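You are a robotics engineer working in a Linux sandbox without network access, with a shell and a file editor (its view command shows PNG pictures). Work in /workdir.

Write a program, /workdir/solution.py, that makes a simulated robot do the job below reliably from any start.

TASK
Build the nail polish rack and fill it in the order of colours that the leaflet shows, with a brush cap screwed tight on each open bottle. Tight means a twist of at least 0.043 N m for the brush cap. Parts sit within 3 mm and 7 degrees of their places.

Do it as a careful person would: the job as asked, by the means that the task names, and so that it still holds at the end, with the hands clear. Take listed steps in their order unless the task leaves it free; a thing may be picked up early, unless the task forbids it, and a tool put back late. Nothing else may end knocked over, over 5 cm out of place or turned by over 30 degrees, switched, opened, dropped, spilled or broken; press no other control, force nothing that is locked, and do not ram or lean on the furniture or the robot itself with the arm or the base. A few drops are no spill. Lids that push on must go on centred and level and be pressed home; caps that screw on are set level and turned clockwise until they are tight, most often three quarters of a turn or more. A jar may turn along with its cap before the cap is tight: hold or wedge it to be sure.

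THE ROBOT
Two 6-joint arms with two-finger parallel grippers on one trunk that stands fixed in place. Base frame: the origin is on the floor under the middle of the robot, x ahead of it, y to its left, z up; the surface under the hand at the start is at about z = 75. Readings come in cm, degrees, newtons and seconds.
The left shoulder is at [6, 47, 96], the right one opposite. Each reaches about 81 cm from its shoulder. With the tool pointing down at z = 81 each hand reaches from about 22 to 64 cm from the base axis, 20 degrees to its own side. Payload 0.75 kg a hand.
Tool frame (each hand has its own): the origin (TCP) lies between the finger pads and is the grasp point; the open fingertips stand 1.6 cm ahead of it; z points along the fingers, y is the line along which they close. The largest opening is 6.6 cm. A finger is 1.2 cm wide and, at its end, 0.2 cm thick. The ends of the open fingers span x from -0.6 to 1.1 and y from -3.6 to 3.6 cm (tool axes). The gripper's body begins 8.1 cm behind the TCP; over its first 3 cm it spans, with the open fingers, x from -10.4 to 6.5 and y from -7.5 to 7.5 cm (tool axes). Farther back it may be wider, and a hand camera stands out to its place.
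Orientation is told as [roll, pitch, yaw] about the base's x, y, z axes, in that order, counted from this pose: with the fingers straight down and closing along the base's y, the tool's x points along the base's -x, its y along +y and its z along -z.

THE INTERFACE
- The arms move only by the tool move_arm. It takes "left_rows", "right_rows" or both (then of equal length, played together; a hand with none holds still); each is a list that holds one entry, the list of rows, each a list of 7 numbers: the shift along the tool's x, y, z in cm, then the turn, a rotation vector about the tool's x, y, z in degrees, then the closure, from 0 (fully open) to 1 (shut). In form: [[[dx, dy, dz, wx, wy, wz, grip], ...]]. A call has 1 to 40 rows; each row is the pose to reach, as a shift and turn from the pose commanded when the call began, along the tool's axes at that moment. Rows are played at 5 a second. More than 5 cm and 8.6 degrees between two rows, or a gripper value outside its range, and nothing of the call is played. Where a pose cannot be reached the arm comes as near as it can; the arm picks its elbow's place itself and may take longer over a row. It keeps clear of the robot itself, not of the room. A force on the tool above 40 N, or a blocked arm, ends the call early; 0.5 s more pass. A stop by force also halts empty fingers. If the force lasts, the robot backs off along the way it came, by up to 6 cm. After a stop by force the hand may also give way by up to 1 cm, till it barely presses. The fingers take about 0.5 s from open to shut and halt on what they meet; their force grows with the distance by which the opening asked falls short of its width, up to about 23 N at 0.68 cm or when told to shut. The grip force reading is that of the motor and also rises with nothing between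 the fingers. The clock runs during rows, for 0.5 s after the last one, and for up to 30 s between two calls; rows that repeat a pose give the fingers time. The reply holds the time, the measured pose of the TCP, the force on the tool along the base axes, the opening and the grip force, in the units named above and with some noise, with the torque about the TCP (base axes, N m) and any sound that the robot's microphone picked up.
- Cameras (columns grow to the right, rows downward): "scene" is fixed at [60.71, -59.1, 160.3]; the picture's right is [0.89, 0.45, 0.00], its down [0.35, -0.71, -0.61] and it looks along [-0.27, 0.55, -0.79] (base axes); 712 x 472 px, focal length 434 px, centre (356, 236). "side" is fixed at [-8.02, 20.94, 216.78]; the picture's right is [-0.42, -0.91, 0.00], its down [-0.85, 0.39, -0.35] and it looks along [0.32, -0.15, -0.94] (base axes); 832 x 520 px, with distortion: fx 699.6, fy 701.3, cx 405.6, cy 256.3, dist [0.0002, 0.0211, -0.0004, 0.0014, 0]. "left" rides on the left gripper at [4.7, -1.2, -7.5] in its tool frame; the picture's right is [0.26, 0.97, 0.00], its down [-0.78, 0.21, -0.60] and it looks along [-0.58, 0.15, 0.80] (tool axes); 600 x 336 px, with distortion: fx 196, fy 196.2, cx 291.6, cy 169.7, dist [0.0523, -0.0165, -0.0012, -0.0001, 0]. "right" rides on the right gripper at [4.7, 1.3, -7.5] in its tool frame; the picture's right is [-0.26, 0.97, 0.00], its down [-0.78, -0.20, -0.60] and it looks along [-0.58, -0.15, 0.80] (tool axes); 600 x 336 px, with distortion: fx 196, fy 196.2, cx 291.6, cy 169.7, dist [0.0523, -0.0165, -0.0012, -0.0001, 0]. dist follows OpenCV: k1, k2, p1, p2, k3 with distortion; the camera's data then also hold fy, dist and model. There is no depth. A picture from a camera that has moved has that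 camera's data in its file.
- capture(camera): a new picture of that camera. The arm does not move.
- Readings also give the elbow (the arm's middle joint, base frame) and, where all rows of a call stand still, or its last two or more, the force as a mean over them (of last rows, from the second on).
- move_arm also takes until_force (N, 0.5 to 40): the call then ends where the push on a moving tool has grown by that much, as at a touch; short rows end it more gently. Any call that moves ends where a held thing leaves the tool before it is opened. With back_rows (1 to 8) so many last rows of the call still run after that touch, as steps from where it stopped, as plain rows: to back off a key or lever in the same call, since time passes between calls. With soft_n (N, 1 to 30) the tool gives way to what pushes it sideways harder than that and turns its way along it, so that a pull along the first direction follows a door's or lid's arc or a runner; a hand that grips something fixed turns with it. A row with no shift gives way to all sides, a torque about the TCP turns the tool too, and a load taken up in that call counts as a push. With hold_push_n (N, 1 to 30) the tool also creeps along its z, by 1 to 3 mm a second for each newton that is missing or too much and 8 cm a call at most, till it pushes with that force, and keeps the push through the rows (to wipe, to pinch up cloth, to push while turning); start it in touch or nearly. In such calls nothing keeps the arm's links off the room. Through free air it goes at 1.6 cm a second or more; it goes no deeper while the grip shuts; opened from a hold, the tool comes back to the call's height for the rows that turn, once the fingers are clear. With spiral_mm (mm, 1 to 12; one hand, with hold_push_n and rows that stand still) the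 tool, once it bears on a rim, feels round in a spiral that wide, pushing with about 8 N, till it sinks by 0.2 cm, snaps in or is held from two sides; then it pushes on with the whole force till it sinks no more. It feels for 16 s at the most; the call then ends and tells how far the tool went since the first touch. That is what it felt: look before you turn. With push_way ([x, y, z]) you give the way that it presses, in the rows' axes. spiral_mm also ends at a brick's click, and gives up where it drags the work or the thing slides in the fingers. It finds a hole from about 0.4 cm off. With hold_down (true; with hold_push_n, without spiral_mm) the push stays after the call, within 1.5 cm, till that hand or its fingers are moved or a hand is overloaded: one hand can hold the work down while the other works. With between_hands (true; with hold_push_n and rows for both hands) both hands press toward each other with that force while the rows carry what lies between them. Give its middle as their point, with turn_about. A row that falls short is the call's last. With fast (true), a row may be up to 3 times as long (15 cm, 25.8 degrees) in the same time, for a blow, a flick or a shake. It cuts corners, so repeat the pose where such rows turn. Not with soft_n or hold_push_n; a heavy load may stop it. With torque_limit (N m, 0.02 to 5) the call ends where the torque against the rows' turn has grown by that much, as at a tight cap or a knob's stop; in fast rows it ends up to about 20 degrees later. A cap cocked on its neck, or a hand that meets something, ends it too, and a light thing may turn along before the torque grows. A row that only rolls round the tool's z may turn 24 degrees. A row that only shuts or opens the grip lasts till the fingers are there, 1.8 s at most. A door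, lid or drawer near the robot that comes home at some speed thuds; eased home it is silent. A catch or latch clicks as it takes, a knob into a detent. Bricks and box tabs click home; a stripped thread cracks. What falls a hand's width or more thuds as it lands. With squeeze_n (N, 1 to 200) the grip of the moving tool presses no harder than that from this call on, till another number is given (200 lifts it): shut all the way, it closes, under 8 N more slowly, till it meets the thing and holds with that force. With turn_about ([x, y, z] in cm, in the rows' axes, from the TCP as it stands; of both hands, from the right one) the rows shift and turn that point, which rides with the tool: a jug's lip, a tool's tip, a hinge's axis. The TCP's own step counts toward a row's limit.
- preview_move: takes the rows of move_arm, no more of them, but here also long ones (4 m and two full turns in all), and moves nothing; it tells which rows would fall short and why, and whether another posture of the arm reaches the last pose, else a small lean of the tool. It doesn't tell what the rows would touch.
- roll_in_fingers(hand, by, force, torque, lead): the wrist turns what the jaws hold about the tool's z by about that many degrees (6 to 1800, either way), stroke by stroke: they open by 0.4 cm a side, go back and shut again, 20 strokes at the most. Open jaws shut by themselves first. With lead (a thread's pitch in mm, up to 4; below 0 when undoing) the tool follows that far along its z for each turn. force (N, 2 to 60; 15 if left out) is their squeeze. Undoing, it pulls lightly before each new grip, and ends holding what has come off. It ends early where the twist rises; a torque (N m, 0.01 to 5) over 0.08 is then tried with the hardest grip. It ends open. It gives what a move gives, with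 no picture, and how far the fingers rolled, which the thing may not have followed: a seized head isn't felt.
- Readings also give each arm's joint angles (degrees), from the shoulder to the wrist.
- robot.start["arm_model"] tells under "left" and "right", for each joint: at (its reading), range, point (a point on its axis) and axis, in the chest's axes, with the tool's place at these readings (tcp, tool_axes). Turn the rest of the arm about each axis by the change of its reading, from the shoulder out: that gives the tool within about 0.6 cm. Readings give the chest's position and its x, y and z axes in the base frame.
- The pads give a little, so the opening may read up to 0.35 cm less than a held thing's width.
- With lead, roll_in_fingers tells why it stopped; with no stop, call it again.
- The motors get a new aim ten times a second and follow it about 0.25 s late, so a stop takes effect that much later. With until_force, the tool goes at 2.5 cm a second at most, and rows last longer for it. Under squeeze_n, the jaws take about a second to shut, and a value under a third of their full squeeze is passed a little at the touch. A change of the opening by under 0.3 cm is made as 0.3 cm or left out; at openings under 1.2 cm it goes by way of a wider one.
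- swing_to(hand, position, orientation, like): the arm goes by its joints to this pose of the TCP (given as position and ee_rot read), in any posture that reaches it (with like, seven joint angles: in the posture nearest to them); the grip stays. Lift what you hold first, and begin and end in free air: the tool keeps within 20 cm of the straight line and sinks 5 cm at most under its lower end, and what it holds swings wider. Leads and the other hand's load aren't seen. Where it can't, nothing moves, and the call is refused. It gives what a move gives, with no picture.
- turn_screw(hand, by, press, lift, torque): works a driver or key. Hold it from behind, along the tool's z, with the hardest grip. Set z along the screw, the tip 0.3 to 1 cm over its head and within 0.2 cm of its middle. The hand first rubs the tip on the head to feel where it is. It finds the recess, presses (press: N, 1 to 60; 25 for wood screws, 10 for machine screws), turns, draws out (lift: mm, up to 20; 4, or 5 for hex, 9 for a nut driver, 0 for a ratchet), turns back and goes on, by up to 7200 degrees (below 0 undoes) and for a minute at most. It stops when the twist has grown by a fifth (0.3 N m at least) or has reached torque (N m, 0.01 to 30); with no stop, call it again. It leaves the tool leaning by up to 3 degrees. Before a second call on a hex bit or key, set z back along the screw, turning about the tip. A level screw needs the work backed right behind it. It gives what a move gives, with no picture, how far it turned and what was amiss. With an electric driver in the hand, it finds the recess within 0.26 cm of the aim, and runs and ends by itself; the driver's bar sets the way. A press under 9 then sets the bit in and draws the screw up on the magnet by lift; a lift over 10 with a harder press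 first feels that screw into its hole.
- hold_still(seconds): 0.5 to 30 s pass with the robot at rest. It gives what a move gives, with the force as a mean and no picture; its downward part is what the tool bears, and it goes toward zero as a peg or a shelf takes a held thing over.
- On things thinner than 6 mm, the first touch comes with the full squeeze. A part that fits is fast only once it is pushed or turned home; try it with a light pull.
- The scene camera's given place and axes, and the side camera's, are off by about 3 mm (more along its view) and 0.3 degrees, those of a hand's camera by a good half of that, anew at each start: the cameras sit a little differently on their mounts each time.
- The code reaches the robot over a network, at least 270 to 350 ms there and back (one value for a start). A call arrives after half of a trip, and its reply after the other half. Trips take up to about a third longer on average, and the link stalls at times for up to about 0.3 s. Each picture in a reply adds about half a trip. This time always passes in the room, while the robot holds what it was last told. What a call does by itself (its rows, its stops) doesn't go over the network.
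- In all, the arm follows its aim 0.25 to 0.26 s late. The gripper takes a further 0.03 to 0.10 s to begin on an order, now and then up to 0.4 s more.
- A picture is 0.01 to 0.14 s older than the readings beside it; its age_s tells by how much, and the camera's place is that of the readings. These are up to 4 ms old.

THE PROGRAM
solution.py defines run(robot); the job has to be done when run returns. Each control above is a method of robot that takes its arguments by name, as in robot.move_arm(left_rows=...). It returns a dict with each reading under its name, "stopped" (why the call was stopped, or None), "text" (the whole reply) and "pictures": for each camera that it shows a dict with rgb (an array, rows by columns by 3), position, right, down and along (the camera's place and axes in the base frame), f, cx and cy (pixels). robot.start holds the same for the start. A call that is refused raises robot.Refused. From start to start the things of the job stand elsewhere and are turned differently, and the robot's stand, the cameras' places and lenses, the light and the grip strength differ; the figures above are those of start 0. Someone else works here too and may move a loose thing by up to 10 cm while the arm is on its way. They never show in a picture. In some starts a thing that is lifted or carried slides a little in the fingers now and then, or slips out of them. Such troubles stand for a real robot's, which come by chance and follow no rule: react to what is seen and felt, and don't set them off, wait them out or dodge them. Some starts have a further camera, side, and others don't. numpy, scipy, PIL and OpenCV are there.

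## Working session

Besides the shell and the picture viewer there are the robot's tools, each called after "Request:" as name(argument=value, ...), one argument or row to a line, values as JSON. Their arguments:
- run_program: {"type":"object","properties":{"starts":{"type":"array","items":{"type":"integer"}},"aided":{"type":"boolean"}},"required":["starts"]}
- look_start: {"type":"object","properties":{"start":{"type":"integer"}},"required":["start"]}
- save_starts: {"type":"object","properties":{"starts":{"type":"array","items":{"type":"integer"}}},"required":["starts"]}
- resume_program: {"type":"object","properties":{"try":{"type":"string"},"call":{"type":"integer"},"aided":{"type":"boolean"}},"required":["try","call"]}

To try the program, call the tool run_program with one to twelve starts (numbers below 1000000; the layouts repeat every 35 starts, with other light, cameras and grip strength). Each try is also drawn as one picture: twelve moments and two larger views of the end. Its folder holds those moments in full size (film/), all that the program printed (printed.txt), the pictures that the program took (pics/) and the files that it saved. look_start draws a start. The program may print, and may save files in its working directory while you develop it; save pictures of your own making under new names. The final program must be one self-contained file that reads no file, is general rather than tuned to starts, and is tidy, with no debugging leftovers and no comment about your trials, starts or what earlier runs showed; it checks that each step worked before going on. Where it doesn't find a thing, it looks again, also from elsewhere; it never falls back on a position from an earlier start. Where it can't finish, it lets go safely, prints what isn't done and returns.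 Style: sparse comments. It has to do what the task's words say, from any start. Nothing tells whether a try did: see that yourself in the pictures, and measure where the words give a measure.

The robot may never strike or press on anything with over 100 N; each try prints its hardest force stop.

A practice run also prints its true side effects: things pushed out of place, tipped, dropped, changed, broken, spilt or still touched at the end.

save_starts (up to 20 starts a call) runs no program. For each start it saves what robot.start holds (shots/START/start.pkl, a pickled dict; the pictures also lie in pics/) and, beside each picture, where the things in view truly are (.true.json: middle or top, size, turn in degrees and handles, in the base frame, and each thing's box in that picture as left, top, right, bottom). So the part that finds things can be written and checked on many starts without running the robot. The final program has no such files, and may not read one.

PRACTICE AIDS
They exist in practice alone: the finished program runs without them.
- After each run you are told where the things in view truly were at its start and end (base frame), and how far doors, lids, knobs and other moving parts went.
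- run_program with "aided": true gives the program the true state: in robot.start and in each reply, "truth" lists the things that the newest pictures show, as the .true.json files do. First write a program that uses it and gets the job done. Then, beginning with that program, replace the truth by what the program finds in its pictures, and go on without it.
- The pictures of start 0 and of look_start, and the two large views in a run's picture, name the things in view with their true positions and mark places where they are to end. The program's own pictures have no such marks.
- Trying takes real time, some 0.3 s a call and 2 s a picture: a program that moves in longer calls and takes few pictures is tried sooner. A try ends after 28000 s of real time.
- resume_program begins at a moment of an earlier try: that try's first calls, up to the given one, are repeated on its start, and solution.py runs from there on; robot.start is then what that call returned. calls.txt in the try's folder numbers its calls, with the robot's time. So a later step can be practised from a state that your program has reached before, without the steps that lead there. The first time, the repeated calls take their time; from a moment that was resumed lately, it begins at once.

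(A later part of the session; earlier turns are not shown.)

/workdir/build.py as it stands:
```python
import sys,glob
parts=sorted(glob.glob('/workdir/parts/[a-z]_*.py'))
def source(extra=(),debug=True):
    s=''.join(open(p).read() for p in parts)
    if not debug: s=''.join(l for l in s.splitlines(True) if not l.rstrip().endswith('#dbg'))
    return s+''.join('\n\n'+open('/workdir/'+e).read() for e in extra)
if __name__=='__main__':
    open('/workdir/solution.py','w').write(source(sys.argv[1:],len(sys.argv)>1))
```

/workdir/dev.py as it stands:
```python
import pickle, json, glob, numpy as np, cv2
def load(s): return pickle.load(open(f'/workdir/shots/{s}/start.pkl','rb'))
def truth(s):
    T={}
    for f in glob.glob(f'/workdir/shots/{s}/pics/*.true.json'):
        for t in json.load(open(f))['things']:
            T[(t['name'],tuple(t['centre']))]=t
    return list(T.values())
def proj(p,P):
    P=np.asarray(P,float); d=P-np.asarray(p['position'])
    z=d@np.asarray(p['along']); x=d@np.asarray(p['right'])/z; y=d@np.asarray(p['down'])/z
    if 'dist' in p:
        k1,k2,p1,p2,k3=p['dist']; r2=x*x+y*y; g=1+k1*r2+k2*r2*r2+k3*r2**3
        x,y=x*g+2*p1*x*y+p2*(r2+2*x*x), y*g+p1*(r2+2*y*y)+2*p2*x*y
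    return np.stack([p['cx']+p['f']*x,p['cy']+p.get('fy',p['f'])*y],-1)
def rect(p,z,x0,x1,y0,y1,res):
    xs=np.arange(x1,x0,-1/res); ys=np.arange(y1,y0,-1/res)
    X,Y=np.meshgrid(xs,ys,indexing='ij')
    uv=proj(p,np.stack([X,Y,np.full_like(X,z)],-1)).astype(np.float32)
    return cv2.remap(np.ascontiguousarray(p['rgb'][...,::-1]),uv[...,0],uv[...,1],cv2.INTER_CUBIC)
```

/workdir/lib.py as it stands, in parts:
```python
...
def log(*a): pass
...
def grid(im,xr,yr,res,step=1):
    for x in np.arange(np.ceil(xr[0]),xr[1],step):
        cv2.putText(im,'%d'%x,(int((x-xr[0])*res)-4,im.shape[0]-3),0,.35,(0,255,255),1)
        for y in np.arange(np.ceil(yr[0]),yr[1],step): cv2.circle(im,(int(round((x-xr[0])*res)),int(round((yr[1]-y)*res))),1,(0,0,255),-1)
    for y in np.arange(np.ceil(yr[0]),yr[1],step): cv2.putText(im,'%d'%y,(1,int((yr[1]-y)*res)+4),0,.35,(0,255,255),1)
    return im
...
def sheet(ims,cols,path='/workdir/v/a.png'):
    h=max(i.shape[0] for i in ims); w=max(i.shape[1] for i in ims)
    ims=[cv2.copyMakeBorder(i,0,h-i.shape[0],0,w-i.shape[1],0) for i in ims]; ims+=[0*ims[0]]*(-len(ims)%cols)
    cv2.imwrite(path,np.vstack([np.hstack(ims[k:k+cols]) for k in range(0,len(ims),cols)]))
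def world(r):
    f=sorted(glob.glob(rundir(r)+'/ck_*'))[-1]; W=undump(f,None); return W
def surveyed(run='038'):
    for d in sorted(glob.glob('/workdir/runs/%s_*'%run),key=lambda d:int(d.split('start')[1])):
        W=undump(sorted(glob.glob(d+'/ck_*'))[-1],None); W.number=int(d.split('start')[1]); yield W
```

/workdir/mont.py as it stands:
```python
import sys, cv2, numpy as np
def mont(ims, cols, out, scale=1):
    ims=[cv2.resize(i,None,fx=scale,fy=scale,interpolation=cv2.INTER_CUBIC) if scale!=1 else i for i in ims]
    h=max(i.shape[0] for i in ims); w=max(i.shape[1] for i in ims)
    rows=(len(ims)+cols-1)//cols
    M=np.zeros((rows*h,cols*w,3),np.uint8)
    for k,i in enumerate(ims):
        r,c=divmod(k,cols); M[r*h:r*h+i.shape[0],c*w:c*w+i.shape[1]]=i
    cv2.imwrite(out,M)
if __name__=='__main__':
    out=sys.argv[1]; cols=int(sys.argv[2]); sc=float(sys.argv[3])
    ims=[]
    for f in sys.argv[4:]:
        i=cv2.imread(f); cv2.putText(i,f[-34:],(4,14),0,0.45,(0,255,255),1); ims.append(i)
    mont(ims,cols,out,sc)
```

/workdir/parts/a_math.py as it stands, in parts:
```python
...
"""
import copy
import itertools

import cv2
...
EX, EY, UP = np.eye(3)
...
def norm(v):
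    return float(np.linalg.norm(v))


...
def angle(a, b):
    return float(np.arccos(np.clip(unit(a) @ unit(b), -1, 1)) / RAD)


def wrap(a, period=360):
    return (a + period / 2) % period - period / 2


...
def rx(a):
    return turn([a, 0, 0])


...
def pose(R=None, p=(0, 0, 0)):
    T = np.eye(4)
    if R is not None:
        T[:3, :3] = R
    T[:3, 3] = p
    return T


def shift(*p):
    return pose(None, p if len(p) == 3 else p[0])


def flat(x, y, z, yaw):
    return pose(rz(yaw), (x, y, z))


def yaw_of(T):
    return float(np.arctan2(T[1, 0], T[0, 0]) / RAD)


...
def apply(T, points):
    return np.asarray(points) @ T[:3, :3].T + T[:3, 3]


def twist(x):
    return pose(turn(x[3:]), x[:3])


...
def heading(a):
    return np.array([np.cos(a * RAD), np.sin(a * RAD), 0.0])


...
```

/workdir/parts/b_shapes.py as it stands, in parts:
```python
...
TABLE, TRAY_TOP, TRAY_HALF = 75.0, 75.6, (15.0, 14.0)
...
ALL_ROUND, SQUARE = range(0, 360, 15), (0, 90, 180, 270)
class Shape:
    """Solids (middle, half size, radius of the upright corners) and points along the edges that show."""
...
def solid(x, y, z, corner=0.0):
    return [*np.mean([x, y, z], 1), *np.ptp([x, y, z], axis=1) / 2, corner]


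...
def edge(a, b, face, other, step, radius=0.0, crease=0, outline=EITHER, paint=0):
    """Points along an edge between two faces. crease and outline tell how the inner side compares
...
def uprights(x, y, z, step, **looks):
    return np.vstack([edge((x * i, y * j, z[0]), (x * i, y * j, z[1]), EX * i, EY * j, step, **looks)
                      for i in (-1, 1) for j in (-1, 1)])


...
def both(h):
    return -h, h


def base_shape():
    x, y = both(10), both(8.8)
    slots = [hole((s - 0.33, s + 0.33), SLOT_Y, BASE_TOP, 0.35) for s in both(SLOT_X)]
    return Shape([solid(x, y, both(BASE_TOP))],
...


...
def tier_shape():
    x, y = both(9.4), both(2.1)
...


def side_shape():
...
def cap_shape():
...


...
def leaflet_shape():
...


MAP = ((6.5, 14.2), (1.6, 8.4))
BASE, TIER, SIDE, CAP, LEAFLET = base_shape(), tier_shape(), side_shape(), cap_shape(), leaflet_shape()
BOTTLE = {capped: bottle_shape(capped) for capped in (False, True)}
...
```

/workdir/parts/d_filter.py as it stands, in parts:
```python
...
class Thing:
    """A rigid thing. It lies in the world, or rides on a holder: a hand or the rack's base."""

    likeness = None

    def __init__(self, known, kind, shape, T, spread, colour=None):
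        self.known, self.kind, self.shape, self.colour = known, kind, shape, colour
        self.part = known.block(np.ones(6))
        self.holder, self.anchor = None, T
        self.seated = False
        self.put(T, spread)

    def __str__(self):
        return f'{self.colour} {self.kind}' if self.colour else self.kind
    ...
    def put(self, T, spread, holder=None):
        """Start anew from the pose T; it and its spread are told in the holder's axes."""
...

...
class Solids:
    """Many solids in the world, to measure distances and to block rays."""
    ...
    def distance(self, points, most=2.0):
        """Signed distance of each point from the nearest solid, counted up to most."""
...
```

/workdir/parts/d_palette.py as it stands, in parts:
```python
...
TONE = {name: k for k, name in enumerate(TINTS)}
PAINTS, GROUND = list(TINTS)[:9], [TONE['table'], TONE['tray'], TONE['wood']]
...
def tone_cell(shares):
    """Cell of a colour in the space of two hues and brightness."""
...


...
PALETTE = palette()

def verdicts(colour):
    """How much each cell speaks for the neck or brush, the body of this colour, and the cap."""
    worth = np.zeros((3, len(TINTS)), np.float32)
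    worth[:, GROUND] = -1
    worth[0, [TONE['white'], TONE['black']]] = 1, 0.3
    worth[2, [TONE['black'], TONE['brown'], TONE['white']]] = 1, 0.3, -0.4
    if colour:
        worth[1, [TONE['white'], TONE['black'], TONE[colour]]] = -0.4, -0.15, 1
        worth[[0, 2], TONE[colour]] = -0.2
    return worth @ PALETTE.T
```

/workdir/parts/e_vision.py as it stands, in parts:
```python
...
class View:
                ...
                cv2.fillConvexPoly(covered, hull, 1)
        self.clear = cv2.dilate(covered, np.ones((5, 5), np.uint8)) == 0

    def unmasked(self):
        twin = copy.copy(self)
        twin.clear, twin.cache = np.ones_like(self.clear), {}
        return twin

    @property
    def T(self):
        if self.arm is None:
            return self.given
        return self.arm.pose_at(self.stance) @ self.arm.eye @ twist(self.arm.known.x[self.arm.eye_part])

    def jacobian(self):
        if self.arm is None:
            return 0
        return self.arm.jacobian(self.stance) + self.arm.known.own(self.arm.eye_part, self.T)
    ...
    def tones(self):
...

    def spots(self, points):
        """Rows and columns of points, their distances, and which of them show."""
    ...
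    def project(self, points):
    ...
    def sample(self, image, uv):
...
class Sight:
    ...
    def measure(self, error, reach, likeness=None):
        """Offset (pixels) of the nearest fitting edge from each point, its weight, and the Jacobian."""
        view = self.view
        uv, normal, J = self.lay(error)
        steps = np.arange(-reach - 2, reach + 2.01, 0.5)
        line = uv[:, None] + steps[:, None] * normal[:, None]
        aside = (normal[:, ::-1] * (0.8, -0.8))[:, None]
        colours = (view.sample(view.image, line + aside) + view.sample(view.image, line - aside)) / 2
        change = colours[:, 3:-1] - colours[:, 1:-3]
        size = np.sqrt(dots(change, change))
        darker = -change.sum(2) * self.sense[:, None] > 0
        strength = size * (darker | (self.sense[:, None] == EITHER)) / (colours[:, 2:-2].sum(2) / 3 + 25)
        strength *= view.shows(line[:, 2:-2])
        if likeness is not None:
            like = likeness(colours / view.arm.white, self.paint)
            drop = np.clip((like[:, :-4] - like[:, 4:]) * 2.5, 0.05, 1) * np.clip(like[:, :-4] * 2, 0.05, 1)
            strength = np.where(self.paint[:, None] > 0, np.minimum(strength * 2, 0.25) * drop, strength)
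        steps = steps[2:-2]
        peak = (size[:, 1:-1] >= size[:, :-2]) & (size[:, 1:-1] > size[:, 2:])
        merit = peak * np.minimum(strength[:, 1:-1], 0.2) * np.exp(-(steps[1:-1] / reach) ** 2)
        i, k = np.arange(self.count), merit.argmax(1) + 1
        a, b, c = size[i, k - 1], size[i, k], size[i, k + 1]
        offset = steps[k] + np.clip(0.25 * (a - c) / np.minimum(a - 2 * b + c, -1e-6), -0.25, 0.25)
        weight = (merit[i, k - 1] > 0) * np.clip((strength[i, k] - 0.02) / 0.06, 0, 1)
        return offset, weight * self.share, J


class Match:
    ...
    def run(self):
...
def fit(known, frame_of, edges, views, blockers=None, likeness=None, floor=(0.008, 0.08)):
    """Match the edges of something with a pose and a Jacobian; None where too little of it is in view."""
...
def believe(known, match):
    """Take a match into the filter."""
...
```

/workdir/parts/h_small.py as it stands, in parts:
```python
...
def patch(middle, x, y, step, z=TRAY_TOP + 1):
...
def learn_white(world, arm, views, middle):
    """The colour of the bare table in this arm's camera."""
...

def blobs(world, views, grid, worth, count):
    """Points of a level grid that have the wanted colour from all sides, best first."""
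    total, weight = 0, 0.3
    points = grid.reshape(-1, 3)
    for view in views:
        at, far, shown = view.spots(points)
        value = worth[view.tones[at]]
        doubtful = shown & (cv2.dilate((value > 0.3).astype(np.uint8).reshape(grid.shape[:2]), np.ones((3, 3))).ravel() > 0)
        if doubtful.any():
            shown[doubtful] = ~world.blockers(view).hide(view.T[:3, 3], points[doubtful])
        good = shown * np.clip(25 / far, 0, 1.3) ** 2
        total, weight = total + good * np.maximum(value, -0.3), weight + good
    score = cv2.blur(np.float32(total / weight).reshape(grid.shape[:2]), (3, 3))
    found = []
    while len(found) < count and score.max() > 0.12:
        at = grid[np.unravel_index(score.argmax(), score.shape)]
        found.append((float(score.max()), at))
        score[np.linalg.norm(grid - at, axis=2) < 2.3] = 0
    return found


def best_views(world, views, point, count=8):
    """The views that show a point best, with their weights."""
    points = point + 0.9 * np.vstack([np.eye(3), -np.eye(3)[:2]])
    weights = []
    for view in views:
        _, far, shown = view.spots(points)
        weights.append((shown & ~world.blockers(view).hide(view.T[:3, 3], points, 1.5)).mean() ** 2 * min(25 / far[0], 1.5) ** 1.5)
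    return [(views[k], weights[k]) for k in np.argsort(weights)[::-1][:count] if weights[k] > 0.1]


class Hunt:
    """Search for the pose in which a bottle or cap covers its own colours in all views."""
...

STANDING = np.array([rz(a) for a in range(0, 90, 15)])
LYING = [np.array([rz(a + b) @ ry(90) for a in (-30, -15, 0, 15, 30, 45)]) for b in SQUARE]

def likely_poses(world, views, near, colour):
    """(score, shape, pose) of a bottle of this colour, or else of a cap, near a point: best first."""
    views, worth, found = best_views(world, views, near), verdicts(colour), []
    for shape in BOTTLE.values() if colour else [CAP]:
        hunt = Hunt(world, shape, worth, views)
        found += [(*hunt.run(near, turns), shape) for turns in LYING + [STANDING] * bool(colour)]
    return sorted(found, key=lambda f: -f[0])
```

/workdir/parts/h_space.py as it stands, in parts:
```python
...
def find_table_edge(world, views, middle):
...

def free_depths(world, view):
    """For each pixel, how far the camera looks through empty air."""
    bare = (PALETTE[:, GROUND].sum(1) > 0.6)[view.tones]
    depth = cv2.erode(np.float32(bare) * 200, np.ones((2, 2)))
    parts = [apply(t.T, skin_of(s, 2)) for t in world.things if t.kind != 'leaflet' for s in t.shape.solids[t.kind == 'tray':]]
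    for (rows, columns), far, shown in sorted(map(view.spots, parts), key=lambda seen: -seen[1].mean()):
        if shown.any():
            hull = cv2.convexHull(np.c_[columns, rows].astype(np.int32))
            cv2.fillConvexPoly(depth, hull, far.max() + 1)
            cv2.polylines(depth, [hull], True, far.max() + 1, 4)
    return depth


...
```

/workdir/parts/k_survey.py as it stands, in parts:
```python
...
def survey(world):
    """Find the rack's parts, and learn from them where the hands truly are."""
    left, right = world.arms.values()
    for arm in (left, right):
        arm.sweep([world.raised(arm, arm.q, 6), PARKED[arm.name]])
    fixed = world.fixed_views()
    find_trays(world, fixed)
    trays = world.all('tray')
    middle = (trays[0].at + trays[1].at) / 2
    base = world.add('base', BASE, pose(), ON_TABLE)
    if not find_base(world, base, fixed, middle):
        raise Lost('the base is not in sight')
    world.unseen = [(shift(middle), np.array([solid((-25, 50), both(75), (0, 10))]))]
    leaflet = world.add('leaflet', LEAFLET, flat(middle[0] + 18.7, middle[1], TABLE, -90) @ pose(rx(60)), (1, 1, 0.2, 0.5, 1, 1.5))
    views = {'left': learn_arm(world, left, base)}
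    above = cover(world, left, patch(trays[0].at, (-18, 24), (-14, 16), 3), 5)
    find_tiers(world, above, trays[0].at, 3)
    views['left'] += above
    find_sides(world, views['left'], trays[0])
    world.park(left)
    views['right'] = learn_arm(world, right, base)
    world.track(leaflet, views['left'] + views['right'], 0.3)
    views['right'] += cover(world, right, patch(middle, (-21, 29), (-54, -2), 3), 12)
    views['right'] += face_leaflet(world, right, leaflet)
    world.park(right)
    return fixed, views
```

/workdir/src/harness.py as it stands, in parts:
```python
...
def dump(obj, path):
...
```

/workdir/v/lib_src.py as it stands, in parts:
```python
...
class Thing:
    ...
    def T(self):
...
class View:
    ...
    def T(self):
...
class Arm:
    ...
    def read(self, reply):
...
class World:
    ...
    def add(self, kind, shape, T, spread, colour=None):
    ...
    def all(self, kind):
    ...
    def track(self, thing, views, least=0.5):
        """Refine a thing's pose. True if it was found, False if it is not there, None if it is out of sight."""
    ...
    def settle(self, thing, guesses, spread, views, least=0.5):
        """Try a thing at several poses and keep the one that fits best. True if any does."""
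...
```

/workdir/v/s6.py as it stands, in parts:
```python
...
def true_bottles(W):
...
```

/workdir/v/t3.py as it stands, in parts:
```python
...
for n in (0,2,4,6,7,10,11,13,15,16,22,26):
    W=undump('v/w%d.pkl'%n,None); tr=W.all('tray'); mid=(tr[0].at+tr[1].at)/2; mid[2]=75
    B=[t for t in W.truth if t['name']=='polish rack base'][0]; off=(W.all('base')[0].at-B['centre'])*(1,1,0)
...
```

View /workdir/v/a.png

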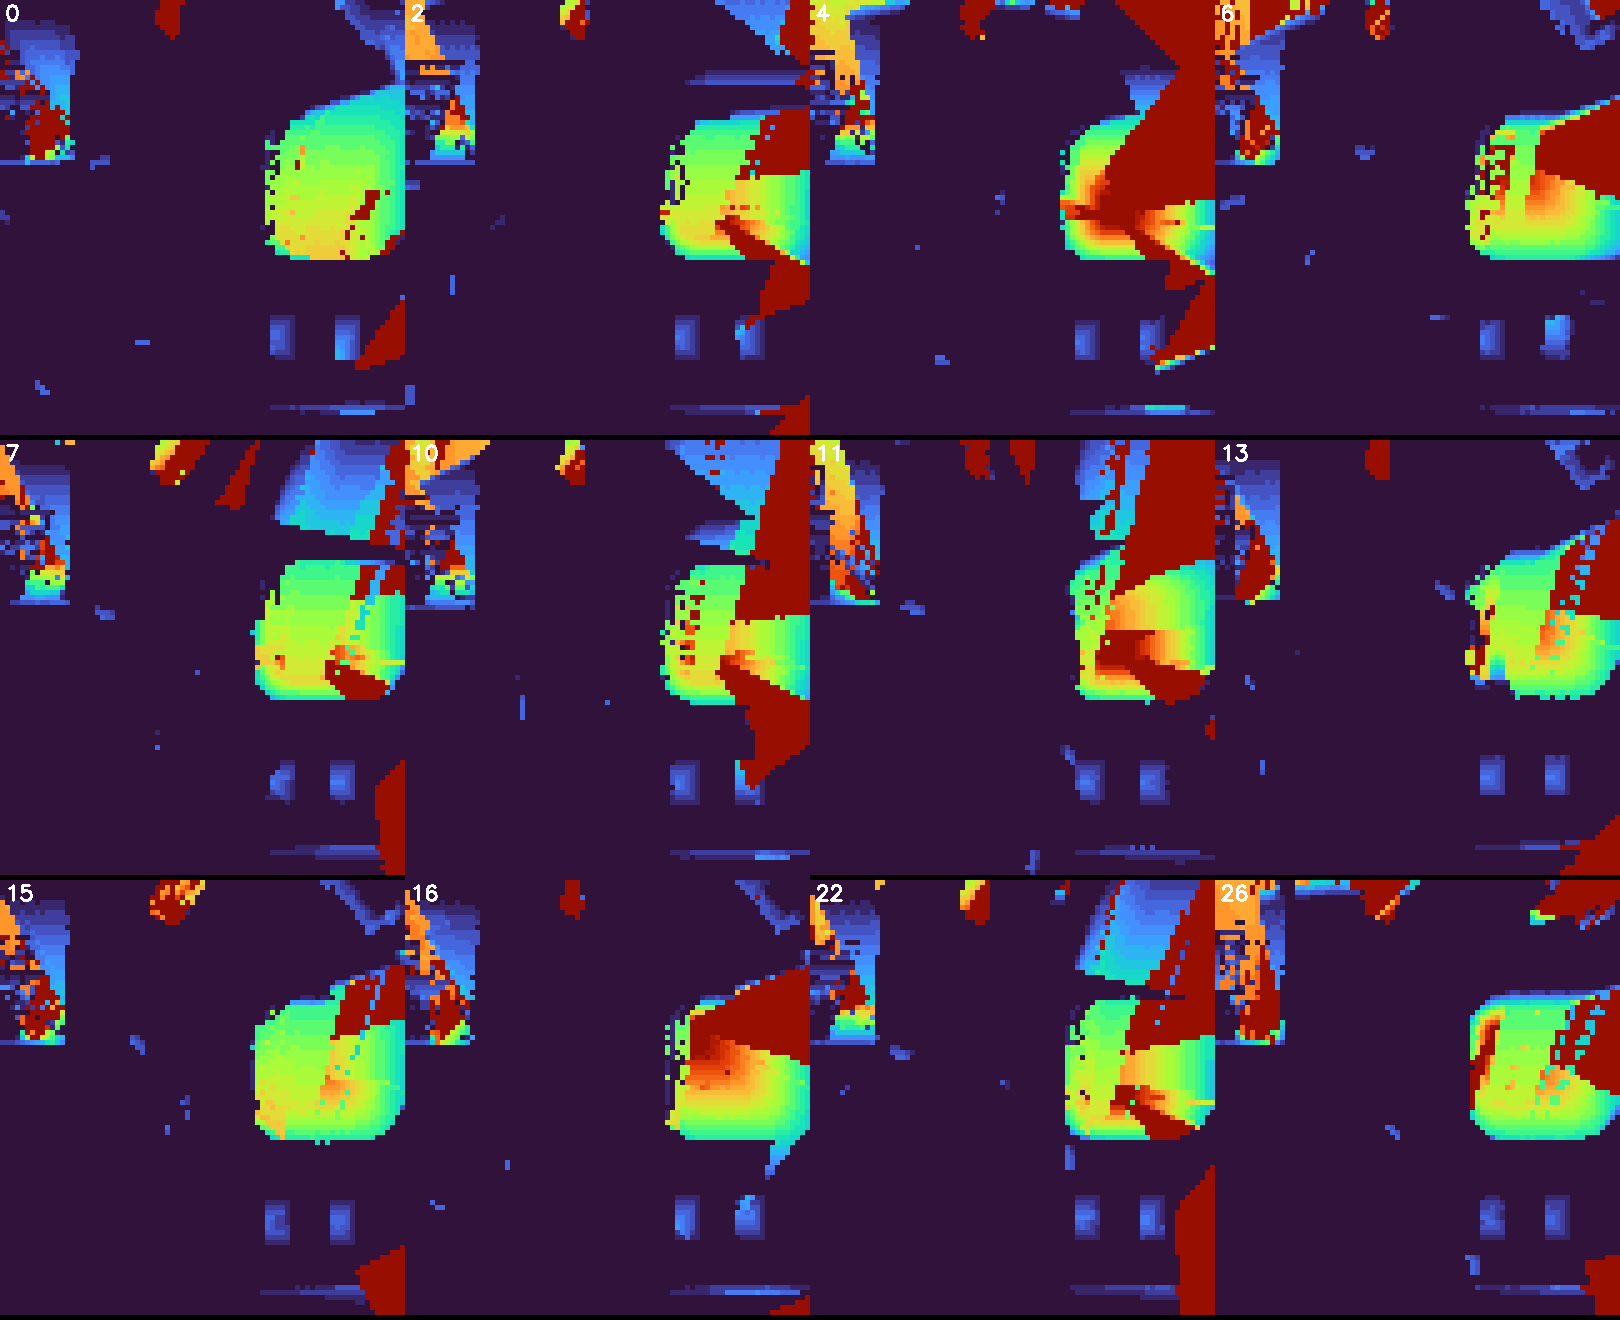

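```bash
cd /workdir; cat > v/t3b.py <<'E'
from lib import *
cell=.4; f=np.load('v/dry.npy'); occ=f<.03
h=(np.cumsum(~occ,2)==0).sum(2)*cell
def show(a,xr,yr): return grid(cv2.resize(cv2.applyColorMap(np.uint8(np.clip(a,0,255)),cv2.COLORMAP_TURBO),None,fx=6,fy=6,interpolation=0),xr,yr,6/cell,2)
sheet([show((h*18).T[::-1],(0,34),(-72,-40)),np.vstack([show(np.sqrt(f[:80,44].T[::-1])*500,(0,32),(0,14)),show(np.sqrt(f[38].T[::-1])*500,(-72,-40),(0,14))])],2)
E
./py v/t3b.py
```

```text
(no output)
```

View /workdir/v/a.png

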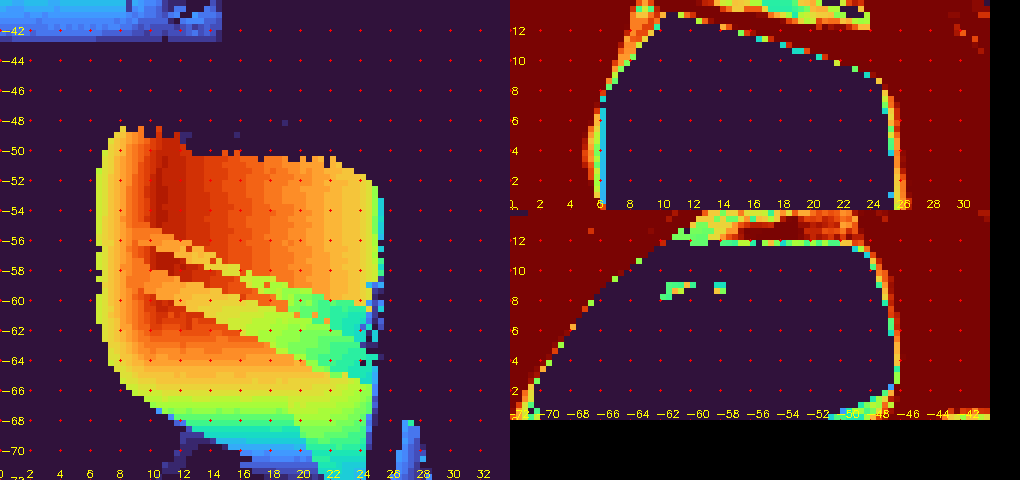

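```bash
cd /workdir; python3 - <<'E'
p='parts/a_math.py'; s=open(p).read()
s=s.replace("import copy\n","import copy\nimport functools\n"); open(p,'w').write(s)
p='parts/d_palette.py'; s=open(p).read()
s=s.replace("def verdicts(colour):","@functools.cache\ndef verdicts(colour):"); open(p,'w').write(s)
p='parts/d_filter.py'; s=open(p).read()
s=s.replace("    likeness = None\n\n","")
s=s.replace('''    @property
    def local(self):''','''    def likeness(self, shares, paint):
        return 0.5 + 0.5 * verdicts(self.colour)[paint[:, None], tone_cell(shares)]

    @property
    def local(self):''')
open(p,'w').write(s)
p='parts/e_vision.py'; s=open(p).read()
s=s.replace("        if likeness is not None:\n","        if self.paint.any():\n"); open(p,'w').write(s)
p='parts/b_shapes.py'; s=open(p).read()
s=s.replace('''MAP = ((6.5''','''def dryer_shape():
    x, y, corner = 9.5, 10.7, 4.5
    edges = [uprights(x - corner, y - corner, (1.5, 6.5), 0.5, radius=corner)]
    for a, (half, other) in zip(SQUARE, ((x, y), (y, x)) * 2):
        for z, radius, facing in ((1.2, 1.2, -1), (6.2, 2.8, 1)):
            middle, along = heading(a) * (half - radius) + z * UP, heading(a + 90) * (other - corner)
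            edges.append(edge(middle - along, middle + along, facing * UP, heading(a), 0.5, radius=radius))
    return Shape([solid(both(x), both(y), (0, 7.4), corner), solid(both(x - 0.9), both(y - 0.9), (7.4, 9.3), corner)], edges)


MAP = ((6.5''')
s=s.replace("CAP, LEAFLET = base_shape(), tier_shape(), side_shape(), cap_shape(), leaflet_shape()","CAP = base_shape(), tier_shape(), side_shape(), cap_shape()\nLEAFLET, DRYER = leaflet_shape(), dryer_shape()")
open(p,'w').write(s)
p='parts/h_space.py'; s=open(p).read()
s=s[:s.index('def free_depths')]+'''def find_dryer(world, views, middle):
    """The one big white thing beside the bottles' tray."""
    grid = patch(middle, (-20, 36), (-72, -30), 1.0, TABLE + 5)
    total, weight = 0, 1e-3
    for view in views:
        at, far, shown = view.spots(grid)
        total, weight = total + shown * PALETTE[view.tones[at], TONE['white']] / far ** 2, weight + shown / far ** 2
    score = cv2.blur(np.float32(total / weight), (21, 19), borderType=cv2.BORDER_CONSTANT)
    near = grid[np.unravel_index(score.argmax(), score.shape)]
    if score.max() > 0.4:
        guesses, spread = [flat(near[0], near[1] + y, TABLE, 0) for y in (0, -2)], (1.2, 1.5, 0.02, 0.03, 0.03, 3)
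        world.settle(world.add('dryer', DRYER, guesses[0], spread), guesses, spread, views, 0.2)
    log('dryer', score.max(), near - middle, world.things[-1].at - middle, yaw_of(world.things[-1].T))  #dbg


def read_leaflet(world, leaflet, views):
    """The colour of each pocket (row, column) in the leaflet's view from above."""
    pockets = list(itertools.product((1, 0, -1), (-1, 0, 1)))
    ring = np.array([heading(a) / np.abs(heading(a)).max() for a in range(0, 360, 15)])
    squares = np.array([(MAP_MIDDLE + MAP_PITCH * (column, row, 0) + 0.42 * ring) for row, column in pockets])
    hues = 0
    for view in views:
        points = apply(leaflet.T, squares)
        _, far, shown = view.spots(points)
        facing = (view.T[:3, 3] - points) @ leaflet.T[:3, 2] / far
        weight = (shown * np.maximum(facing, 0) / far ** 2) ** 2
        hues = hues + np.dstack([view.sample(view.image, view.project(points)) / view.arm.white, np.ones_like(far)]) * weight[..., None]
    return pockets, hues.sum(1)[:, :3] / hues.sum(1)[:, 3:]


MAP_MIDDLE, MAP_PITCH = np.array([10.35, 5.35, 0]), np.array([1.85, 1.8, 0])
'''
open(p,'w').write(s)
p='parts/h_small.py'; s=open(p).read()
s=s[:s.index('def likely_poses')]+'''def pin_down(world, thing, views, near):
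    """Fit a bottle or a cap near a point. Gives how well the colours agree."""
    views, worth, found = best_views(world, views, near, thing), verdicts(thing.colour), []
    for shape in BOTTLE.values() if thing.kind == 'bottle' else [CAP]:
        hunt = Hunt(world, shape, worth, views)
        found += [(*hunt.run(near, turns), hunt) for turns in LYING + [STANDING] * (thing.kind == 'bottle')]
    found.sort(key=lambda f: -f[0])
    best, spread = (-np.inf, None, None, None), (0.2, 0.2, 0.2, 7, 7, 7)
    for score, T, hunt in found[:4]:
        if score > 0.6 * found[0][0] > 0:
            thing.shape = hunt.shape
            thing.put(T, spread)
            match = fit(world.known, thing, thing.shape.edges, [v for v, _ in views[:6]], world.blockers, thing.likeness)
            if match:
                fitted = T @ twist(np.median(match.error.reshape(-1, 6), 0))
                score = hunt.score(fitted[None, :3, :3], apply(fitted, hunt.middle)[None])[0]
                best = max(best, (score + match.support, T, hunt.shape, match), key=lambda b: b[0])
    if best[3]:
        thing.shape = best[2]
        thing.put(best[1], spread)
        believe(world.known, best[3])
        log('     pinned', str(thing), np.array([f[0] for f in found[:4]]), best[0] - best[3].support, best[3].support)  #dbg
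    return best[0]


def find_small(world, thing, views, grid):
    """Look for a bottle or a cap all over a grid. True if it was found."""
    thing.put(NOWHERE, np.ones(6))
    is_cap = thing.kind == 'cap'
    grid = grid - (0.7 * UP if is_cap else 0)
    solids = Solids([(t.T, t.shape.solids[t.kind in ('tray', 'base'):]) for t in world.things])
    free = (solids.distance(grid.reshape(-1, 3)).reshape(grid.shape[:2]) > 0.4) & (grid[..., 0] > world.edge - 0.5)
    for _, near in blobs(world, views, grid, free, verdicts(thing.colour)[2 if is_cap else 1], 3):
        if pin_down(world, thing, views, near) > 0.75:
            return True
        thing.put(NOWHERE, np.ones(6))
    return False
'''
s=s.replace("def blobs(world, views, grid, worth, count):","def blobs(world, views, grid, free, worth, count):")
s=s.replace("reshape(grid.shape[:2]), (3, 3))\n    found","reshape(grid.shape[:2]), (3, 3)) * free\n    found")
s=s.replace("def best_views(world, views, point, count=8):","def best_views(world, views, point, thing, count=8):")
s=s.replace("STANDING = np","NOWHERE = shift(0, 0, -100)\nSTANDING = np")
s=s.replace("best_views(world, views, near, thing)","best_views(world, views, near)").replace("point, thing, count=8","point, count=8")
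open(p,'w').write(s)
p='parts/k_survey.py'; s=open(p).read()
s=s.replace("flat(middle[0] + 18.7, middle[1], TABLE, -90) @ pose(rx(60)), (1, 1, 0.2, 0.5, 1, 1.5))","flat(middle[0] + 18.4, middle[1], TABLE + 0.4, -90) @ pose(rx(60)), (1, 1, 0.3, 0.5, 1, 1.5))")
open(p,'w').write(s)
E
cat > v/t4.py <<'E'
from lib import *
import lib
sys.path.insert(0,'v'); from s6 import true_bottles
ims=[]; L_=[]
lib.log=lambda *a:L_.append(a)
def short(x): return ' '.join(('%.2f'%y).replace('0.','.') for y in x)
for W in surveyed(os.environ.get('R','038')):
    if len(sys.argv)>1 and str(W.number) not in sys.argv[1:]: continue
    t0=time.time(); tr=W.all('tray'); mid=(tr[0].at+tr[1].at)/2; V=W.views['right']; learn_white(W,W.arms['right'],V,mid); learn_white(W,W.arms['left'],W.views['left'],mid)
    W.edge=find_table_edge(W,V+W.views['left'],mid); L=true_bottles(W)
    lf=W.all('leaflet')[0]; lf.put(flat(mid[0] + 18.4, mid[1], TABLE + 0.4, -90) @ pose(rx(60)), (1, 1, 0.3, 0.5, 1, 1.5)); ok=W.track(lf,V,.3)
    find_dryer(W,V,mid); print('start',W.number,ok,*L_[-1])
    grid=patch(mid,(-24,32),(-57,5),.4,76.9)
    for c in PAINTS:
        b=W.add('bottle',BOTTLE[True],NOWHERE,np.ones(6),c); ok=find_small(W,b,V,grid); capped=b.shape is BOTTLE[True]; T=b.T
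        ctr=apply(T,(0,0,3.55 if capped else 2.4)); t=min(L,key=lambda t:norm(t['centre']-ctr)); dy=wrap(yaw_of(T)-t['yaw'],90) if t['tilt']<30 else 0; dt=angle(T[:3,2],UP)-t['tilt']
        bad=not ok or capped!=(max(t['size'])>6) or norm(ctr-t['centre'])>.35 or abs(dy)>4 or abs(dt)>4
        if bad or L_[-1][-1]<.55: print('  ',c,ok,short(L_[-1][2]),'|',short(L_[-1][3:]),'cap' if capped else 'open',short(ctr-t['centre']),'tilt %.0f/%.0f yaw %.0f'%(angle(T[:3,2],UP),t['tilt'],dy))
    o=[]
    for k in range(5):
        b=W.add('cap',CAP,NOWHERE,np.ones(6)); L_.clear(); ok=find_small(W,b,V,grid); o.append(short(L_[-1][3:])+('' if ok else ' X') if L_ else '-')
    W.things.pop(); print('   caps',o,'%.0fs'%(time.time()-t0))
    for v in V+W.views['left']+W.fixed: v.cache={}
    dump(W,'v/w%d.pkl'%W.number)
E
./py v/t4.py 0 2 4 6 7 10 > v/o1.txt 2>&1 & ./py v/t4.py 11 13 15 16 22 26 > v/o2.txt 2>&1; wait; cat v/o1.txt v/o2.txt | sed 's/  */ /g'
```

```text
start 0 False dryer 0.72721297 [ 16. -58. 4.4] [ 15.29 -58.1 -0.59] 0.07220414030977498
 yellow True .79 .75 .50 .50 | .75 .48 cap .28 -.15 -.07 tilt 1/0 yaw -0
 caps ['.26 .73', '.18 .78', '.21 .77', '.22 .83', '.05 .26 X'] 15s
start 2 False dryer 0.70942974 [ 16. -57. 4.4] [ 15.03 -57.87 -0.6 ] -0.13639100891719833
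 caps ['.22 .83', '.23 .86', '.38 .81', '.31 .82', '.38 .19 X'] 18s
start 4 False dryer 0.6804223 [ 15. -56. 4.4] [ 14.66 -57.36 -0.61] -0.27251143046348625
 caps ['.30 .90', '.31 .84', '.61 .18', '.31 .80', '.59 .19'] 14s
start 6 False dryer 0.653076 [ 14. -56. 4.4] [ 14.67 -57.15 -0.59] -0.12956950217976057
 brown False .12 .10 -.09 -.14 | -.04 .37 open -33.40 17.59 -173.90 tilt 0/90 yaw 0
 caps ['.34 .86', '.28 .92', '.27 .87', '.20 .90', '.31 .22 X'] 18s
start 7 False dryer 0.7344406 [ 14. -57. 4.4] [ 14.79 -57.7 -0.61] -0.11125817651853655
 caps ['.29 .93', '.27 .86', '.41 .81', '.22 .83', '.54 .12 X'] 16s
start 10 False dryer 0.6463035 [ 15. -57. 4.4] [ 14.47 -57.71 -0.61] -0.011621383527011636
 green True .86 .70 .62 .57 | .79 .59 cap -.04 -.04 .01 tilt 0/0 yaw 6
 brown False .18 -.24 -.24 -.25 | .10 .64 open -25.43 15.53 -173.90 tilt 0/90 yaw 0
 caps ['.27 .89', '.36 .86', '.32 .81', '.29 .88', '.52 .14 X'] 19s
start 11 False dryer 0.6827558 [ 16. -57. 4.41] [ 14.86 -57.74 -0.6 ] -0.2659749012696491
 yellow True .73 .68 .50 .50 | .67 .48 cap -.17 -.15 -.01 tilt 1/0 yaw -1
 brown False .99 .62 .61 .60 | .96 .90 cap -31.17 15.10 -172.75 tilt 0/90 yaw 0
 caps ['.24 .79', '.24 .81', '.48 .88', '.28 .77', '.01 .16 X'] 16s
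start 13 False dryer 0.69890743 [ 16. -56. 4.41] [ 15.76 -57.27 -0.59] 0.11485557229917832
 red True .85 .72 .49 .47 | .81 .80 cap .36 -.09 -.09 tilt 0/0 yaw -1
 yellow True .92 .83 .67 .67 | .88 .53 cap .34 -.23 .05 tilt 0/0 yaw 1
 green True 1.03 .97 .81 .79 | .84 .68 cap .48 -.18 .07 tilt 90/90 yaw 0
 teal True .82 .54 .49 .47 | .76 .93 open .27 -.24 -.04 tilt 0/0 yaw 0
 brown True .45 .03 .03 -.02 | .40 .75 open .33 -.15 -.06 tilt 1/0 yaw 2
 caps ['.30 .86', '.32 .90', '.35 .89', '.19 .84', '.33 .42'] 16s
start 15 False dryer 0.749279 [ 14. -56. 4.4] [ 14.67 -57.25 -0.6 ] -0.1461687985462502
 yellow True .83 .77 .71 .70 | .78 .55 cap -.19 -.00 -.03 tilt 0/0 yaw 0
 caps ['.36 .87', '.32 .81', '.29 .83', '.38 .88', '.20 .25 X'] 16s
start 16 False dryer 0.66875565 [ 13. -56. 4.4] [ 14.74 -57.78 -0.59] -0.1163103350335895
 brown False .21 -.04 -.04 -.05 | .13 .60 open -35.59 14.89 -176.70 tilt 0/0 yaw 32
 caps ['.27 .77', '.18 .83', '.25 .82', '.28 .70', '.34 .12 X'] 16s
start 22 False dryer 0.7155284 [ 16. -56. 4.4] [ 15.06 -57.3 -0.61] -0.1330415889465492
 purple True .94 .69 .68 .66 | .91 .86 open -.08 -.04 -.06 tilt 20/20 yaw -5
 brown True .33 .22 .22 .14 | .32 .66 open .08 .31 -.25 tilt 8/18 yaw -1
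 caps ['.41 .37', '.40 .85', '.36 .89', '.39 .88', '.46 .85'] 16s
start 26 False dryer 0.66305083 [ 14. -56. 4.4] [ 15.23 -57.5 -0.61] 0.1831123116741349
 orange True 1.09 1.07 .80 .80 | .98 .55 cap .03 -.01 .08 tilt 81/81 yaw 0
 yellow True .88 .80 .75 .74 | .85 .43 cap .00 -.05 .03 tilt 1/0 yaw -0
 brown True .37 .05 .04 .04 | .30 .72 open .12 -.08 .05 tilt 1/0 yaw 6
 caps ['.40 .86', '.28 .86', '.39 .43', '.06 .28 X', '.07 .28 X'] 19s
```

```bash
cd /workdir && ls && ls parts src v | head -120 && wc -l parts/*.py
```

```text
build.py
dev.py
lg
lib.py
lst.py
mont.py
old
ov.py
parts
pics
plot.py
py
resume.txt
runs
shots
solution.py
src
start0
t.py
v
parts:
a_math.py
b_shapes.py
c_gripper.py
d_filter.py
d_palette.py
e_vision.py
f_arm.py
g_world.py
h_find.py
h_small.py
h_space.py
i_plan.py
j_handle.py
k_survey.py

src:
exp2.py
exp3.py
exp4.py
harness.py
kin.py
vis0.py
x1.py
x2.py
x3.py
x4.py
x5.py
xc.py
xd.py
y1.py

v:
a.png
b.png
b1.py
b2.py
b3.py
c.png
c1.py
c2.py
c3.py
c4.py
col.pkl
d1.py
d2.py
dry.npy
e1.py
e2.py
l.txt
lib_src.py
o1.txt
o2.txt
s1.py
s2.py
s3.py
s4.py
s5.py
s6.py
s7.py
s8.py
t1.py
t2.py
t3.py
t3b.py
t4.py
w0.pkl
w10.pkl
w11.pkl
w13.pkl
w15.pkl
w16.pkl
w2.pkl
w22.pkl
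w26.pkl
w4.pkl
w6.pkl
w7.pkl
  182 parts/a_math.py
  175 parts/b_shapes.py
   58 parts/c_gripper.py
  139 parts/d_filter.py
   52 parts/d_palette.py
  255 parts/e_vision.py
  229 parts/f_arm.py
  225 parts/g_world.py
   70 parts/h_find.py
  140 parts/h_small.py
   46 parts/h_space.py
  119 parts/i_plan.py
  178 parts/j_handle.py
  136 parts/k_survey.py
 2004 total
```

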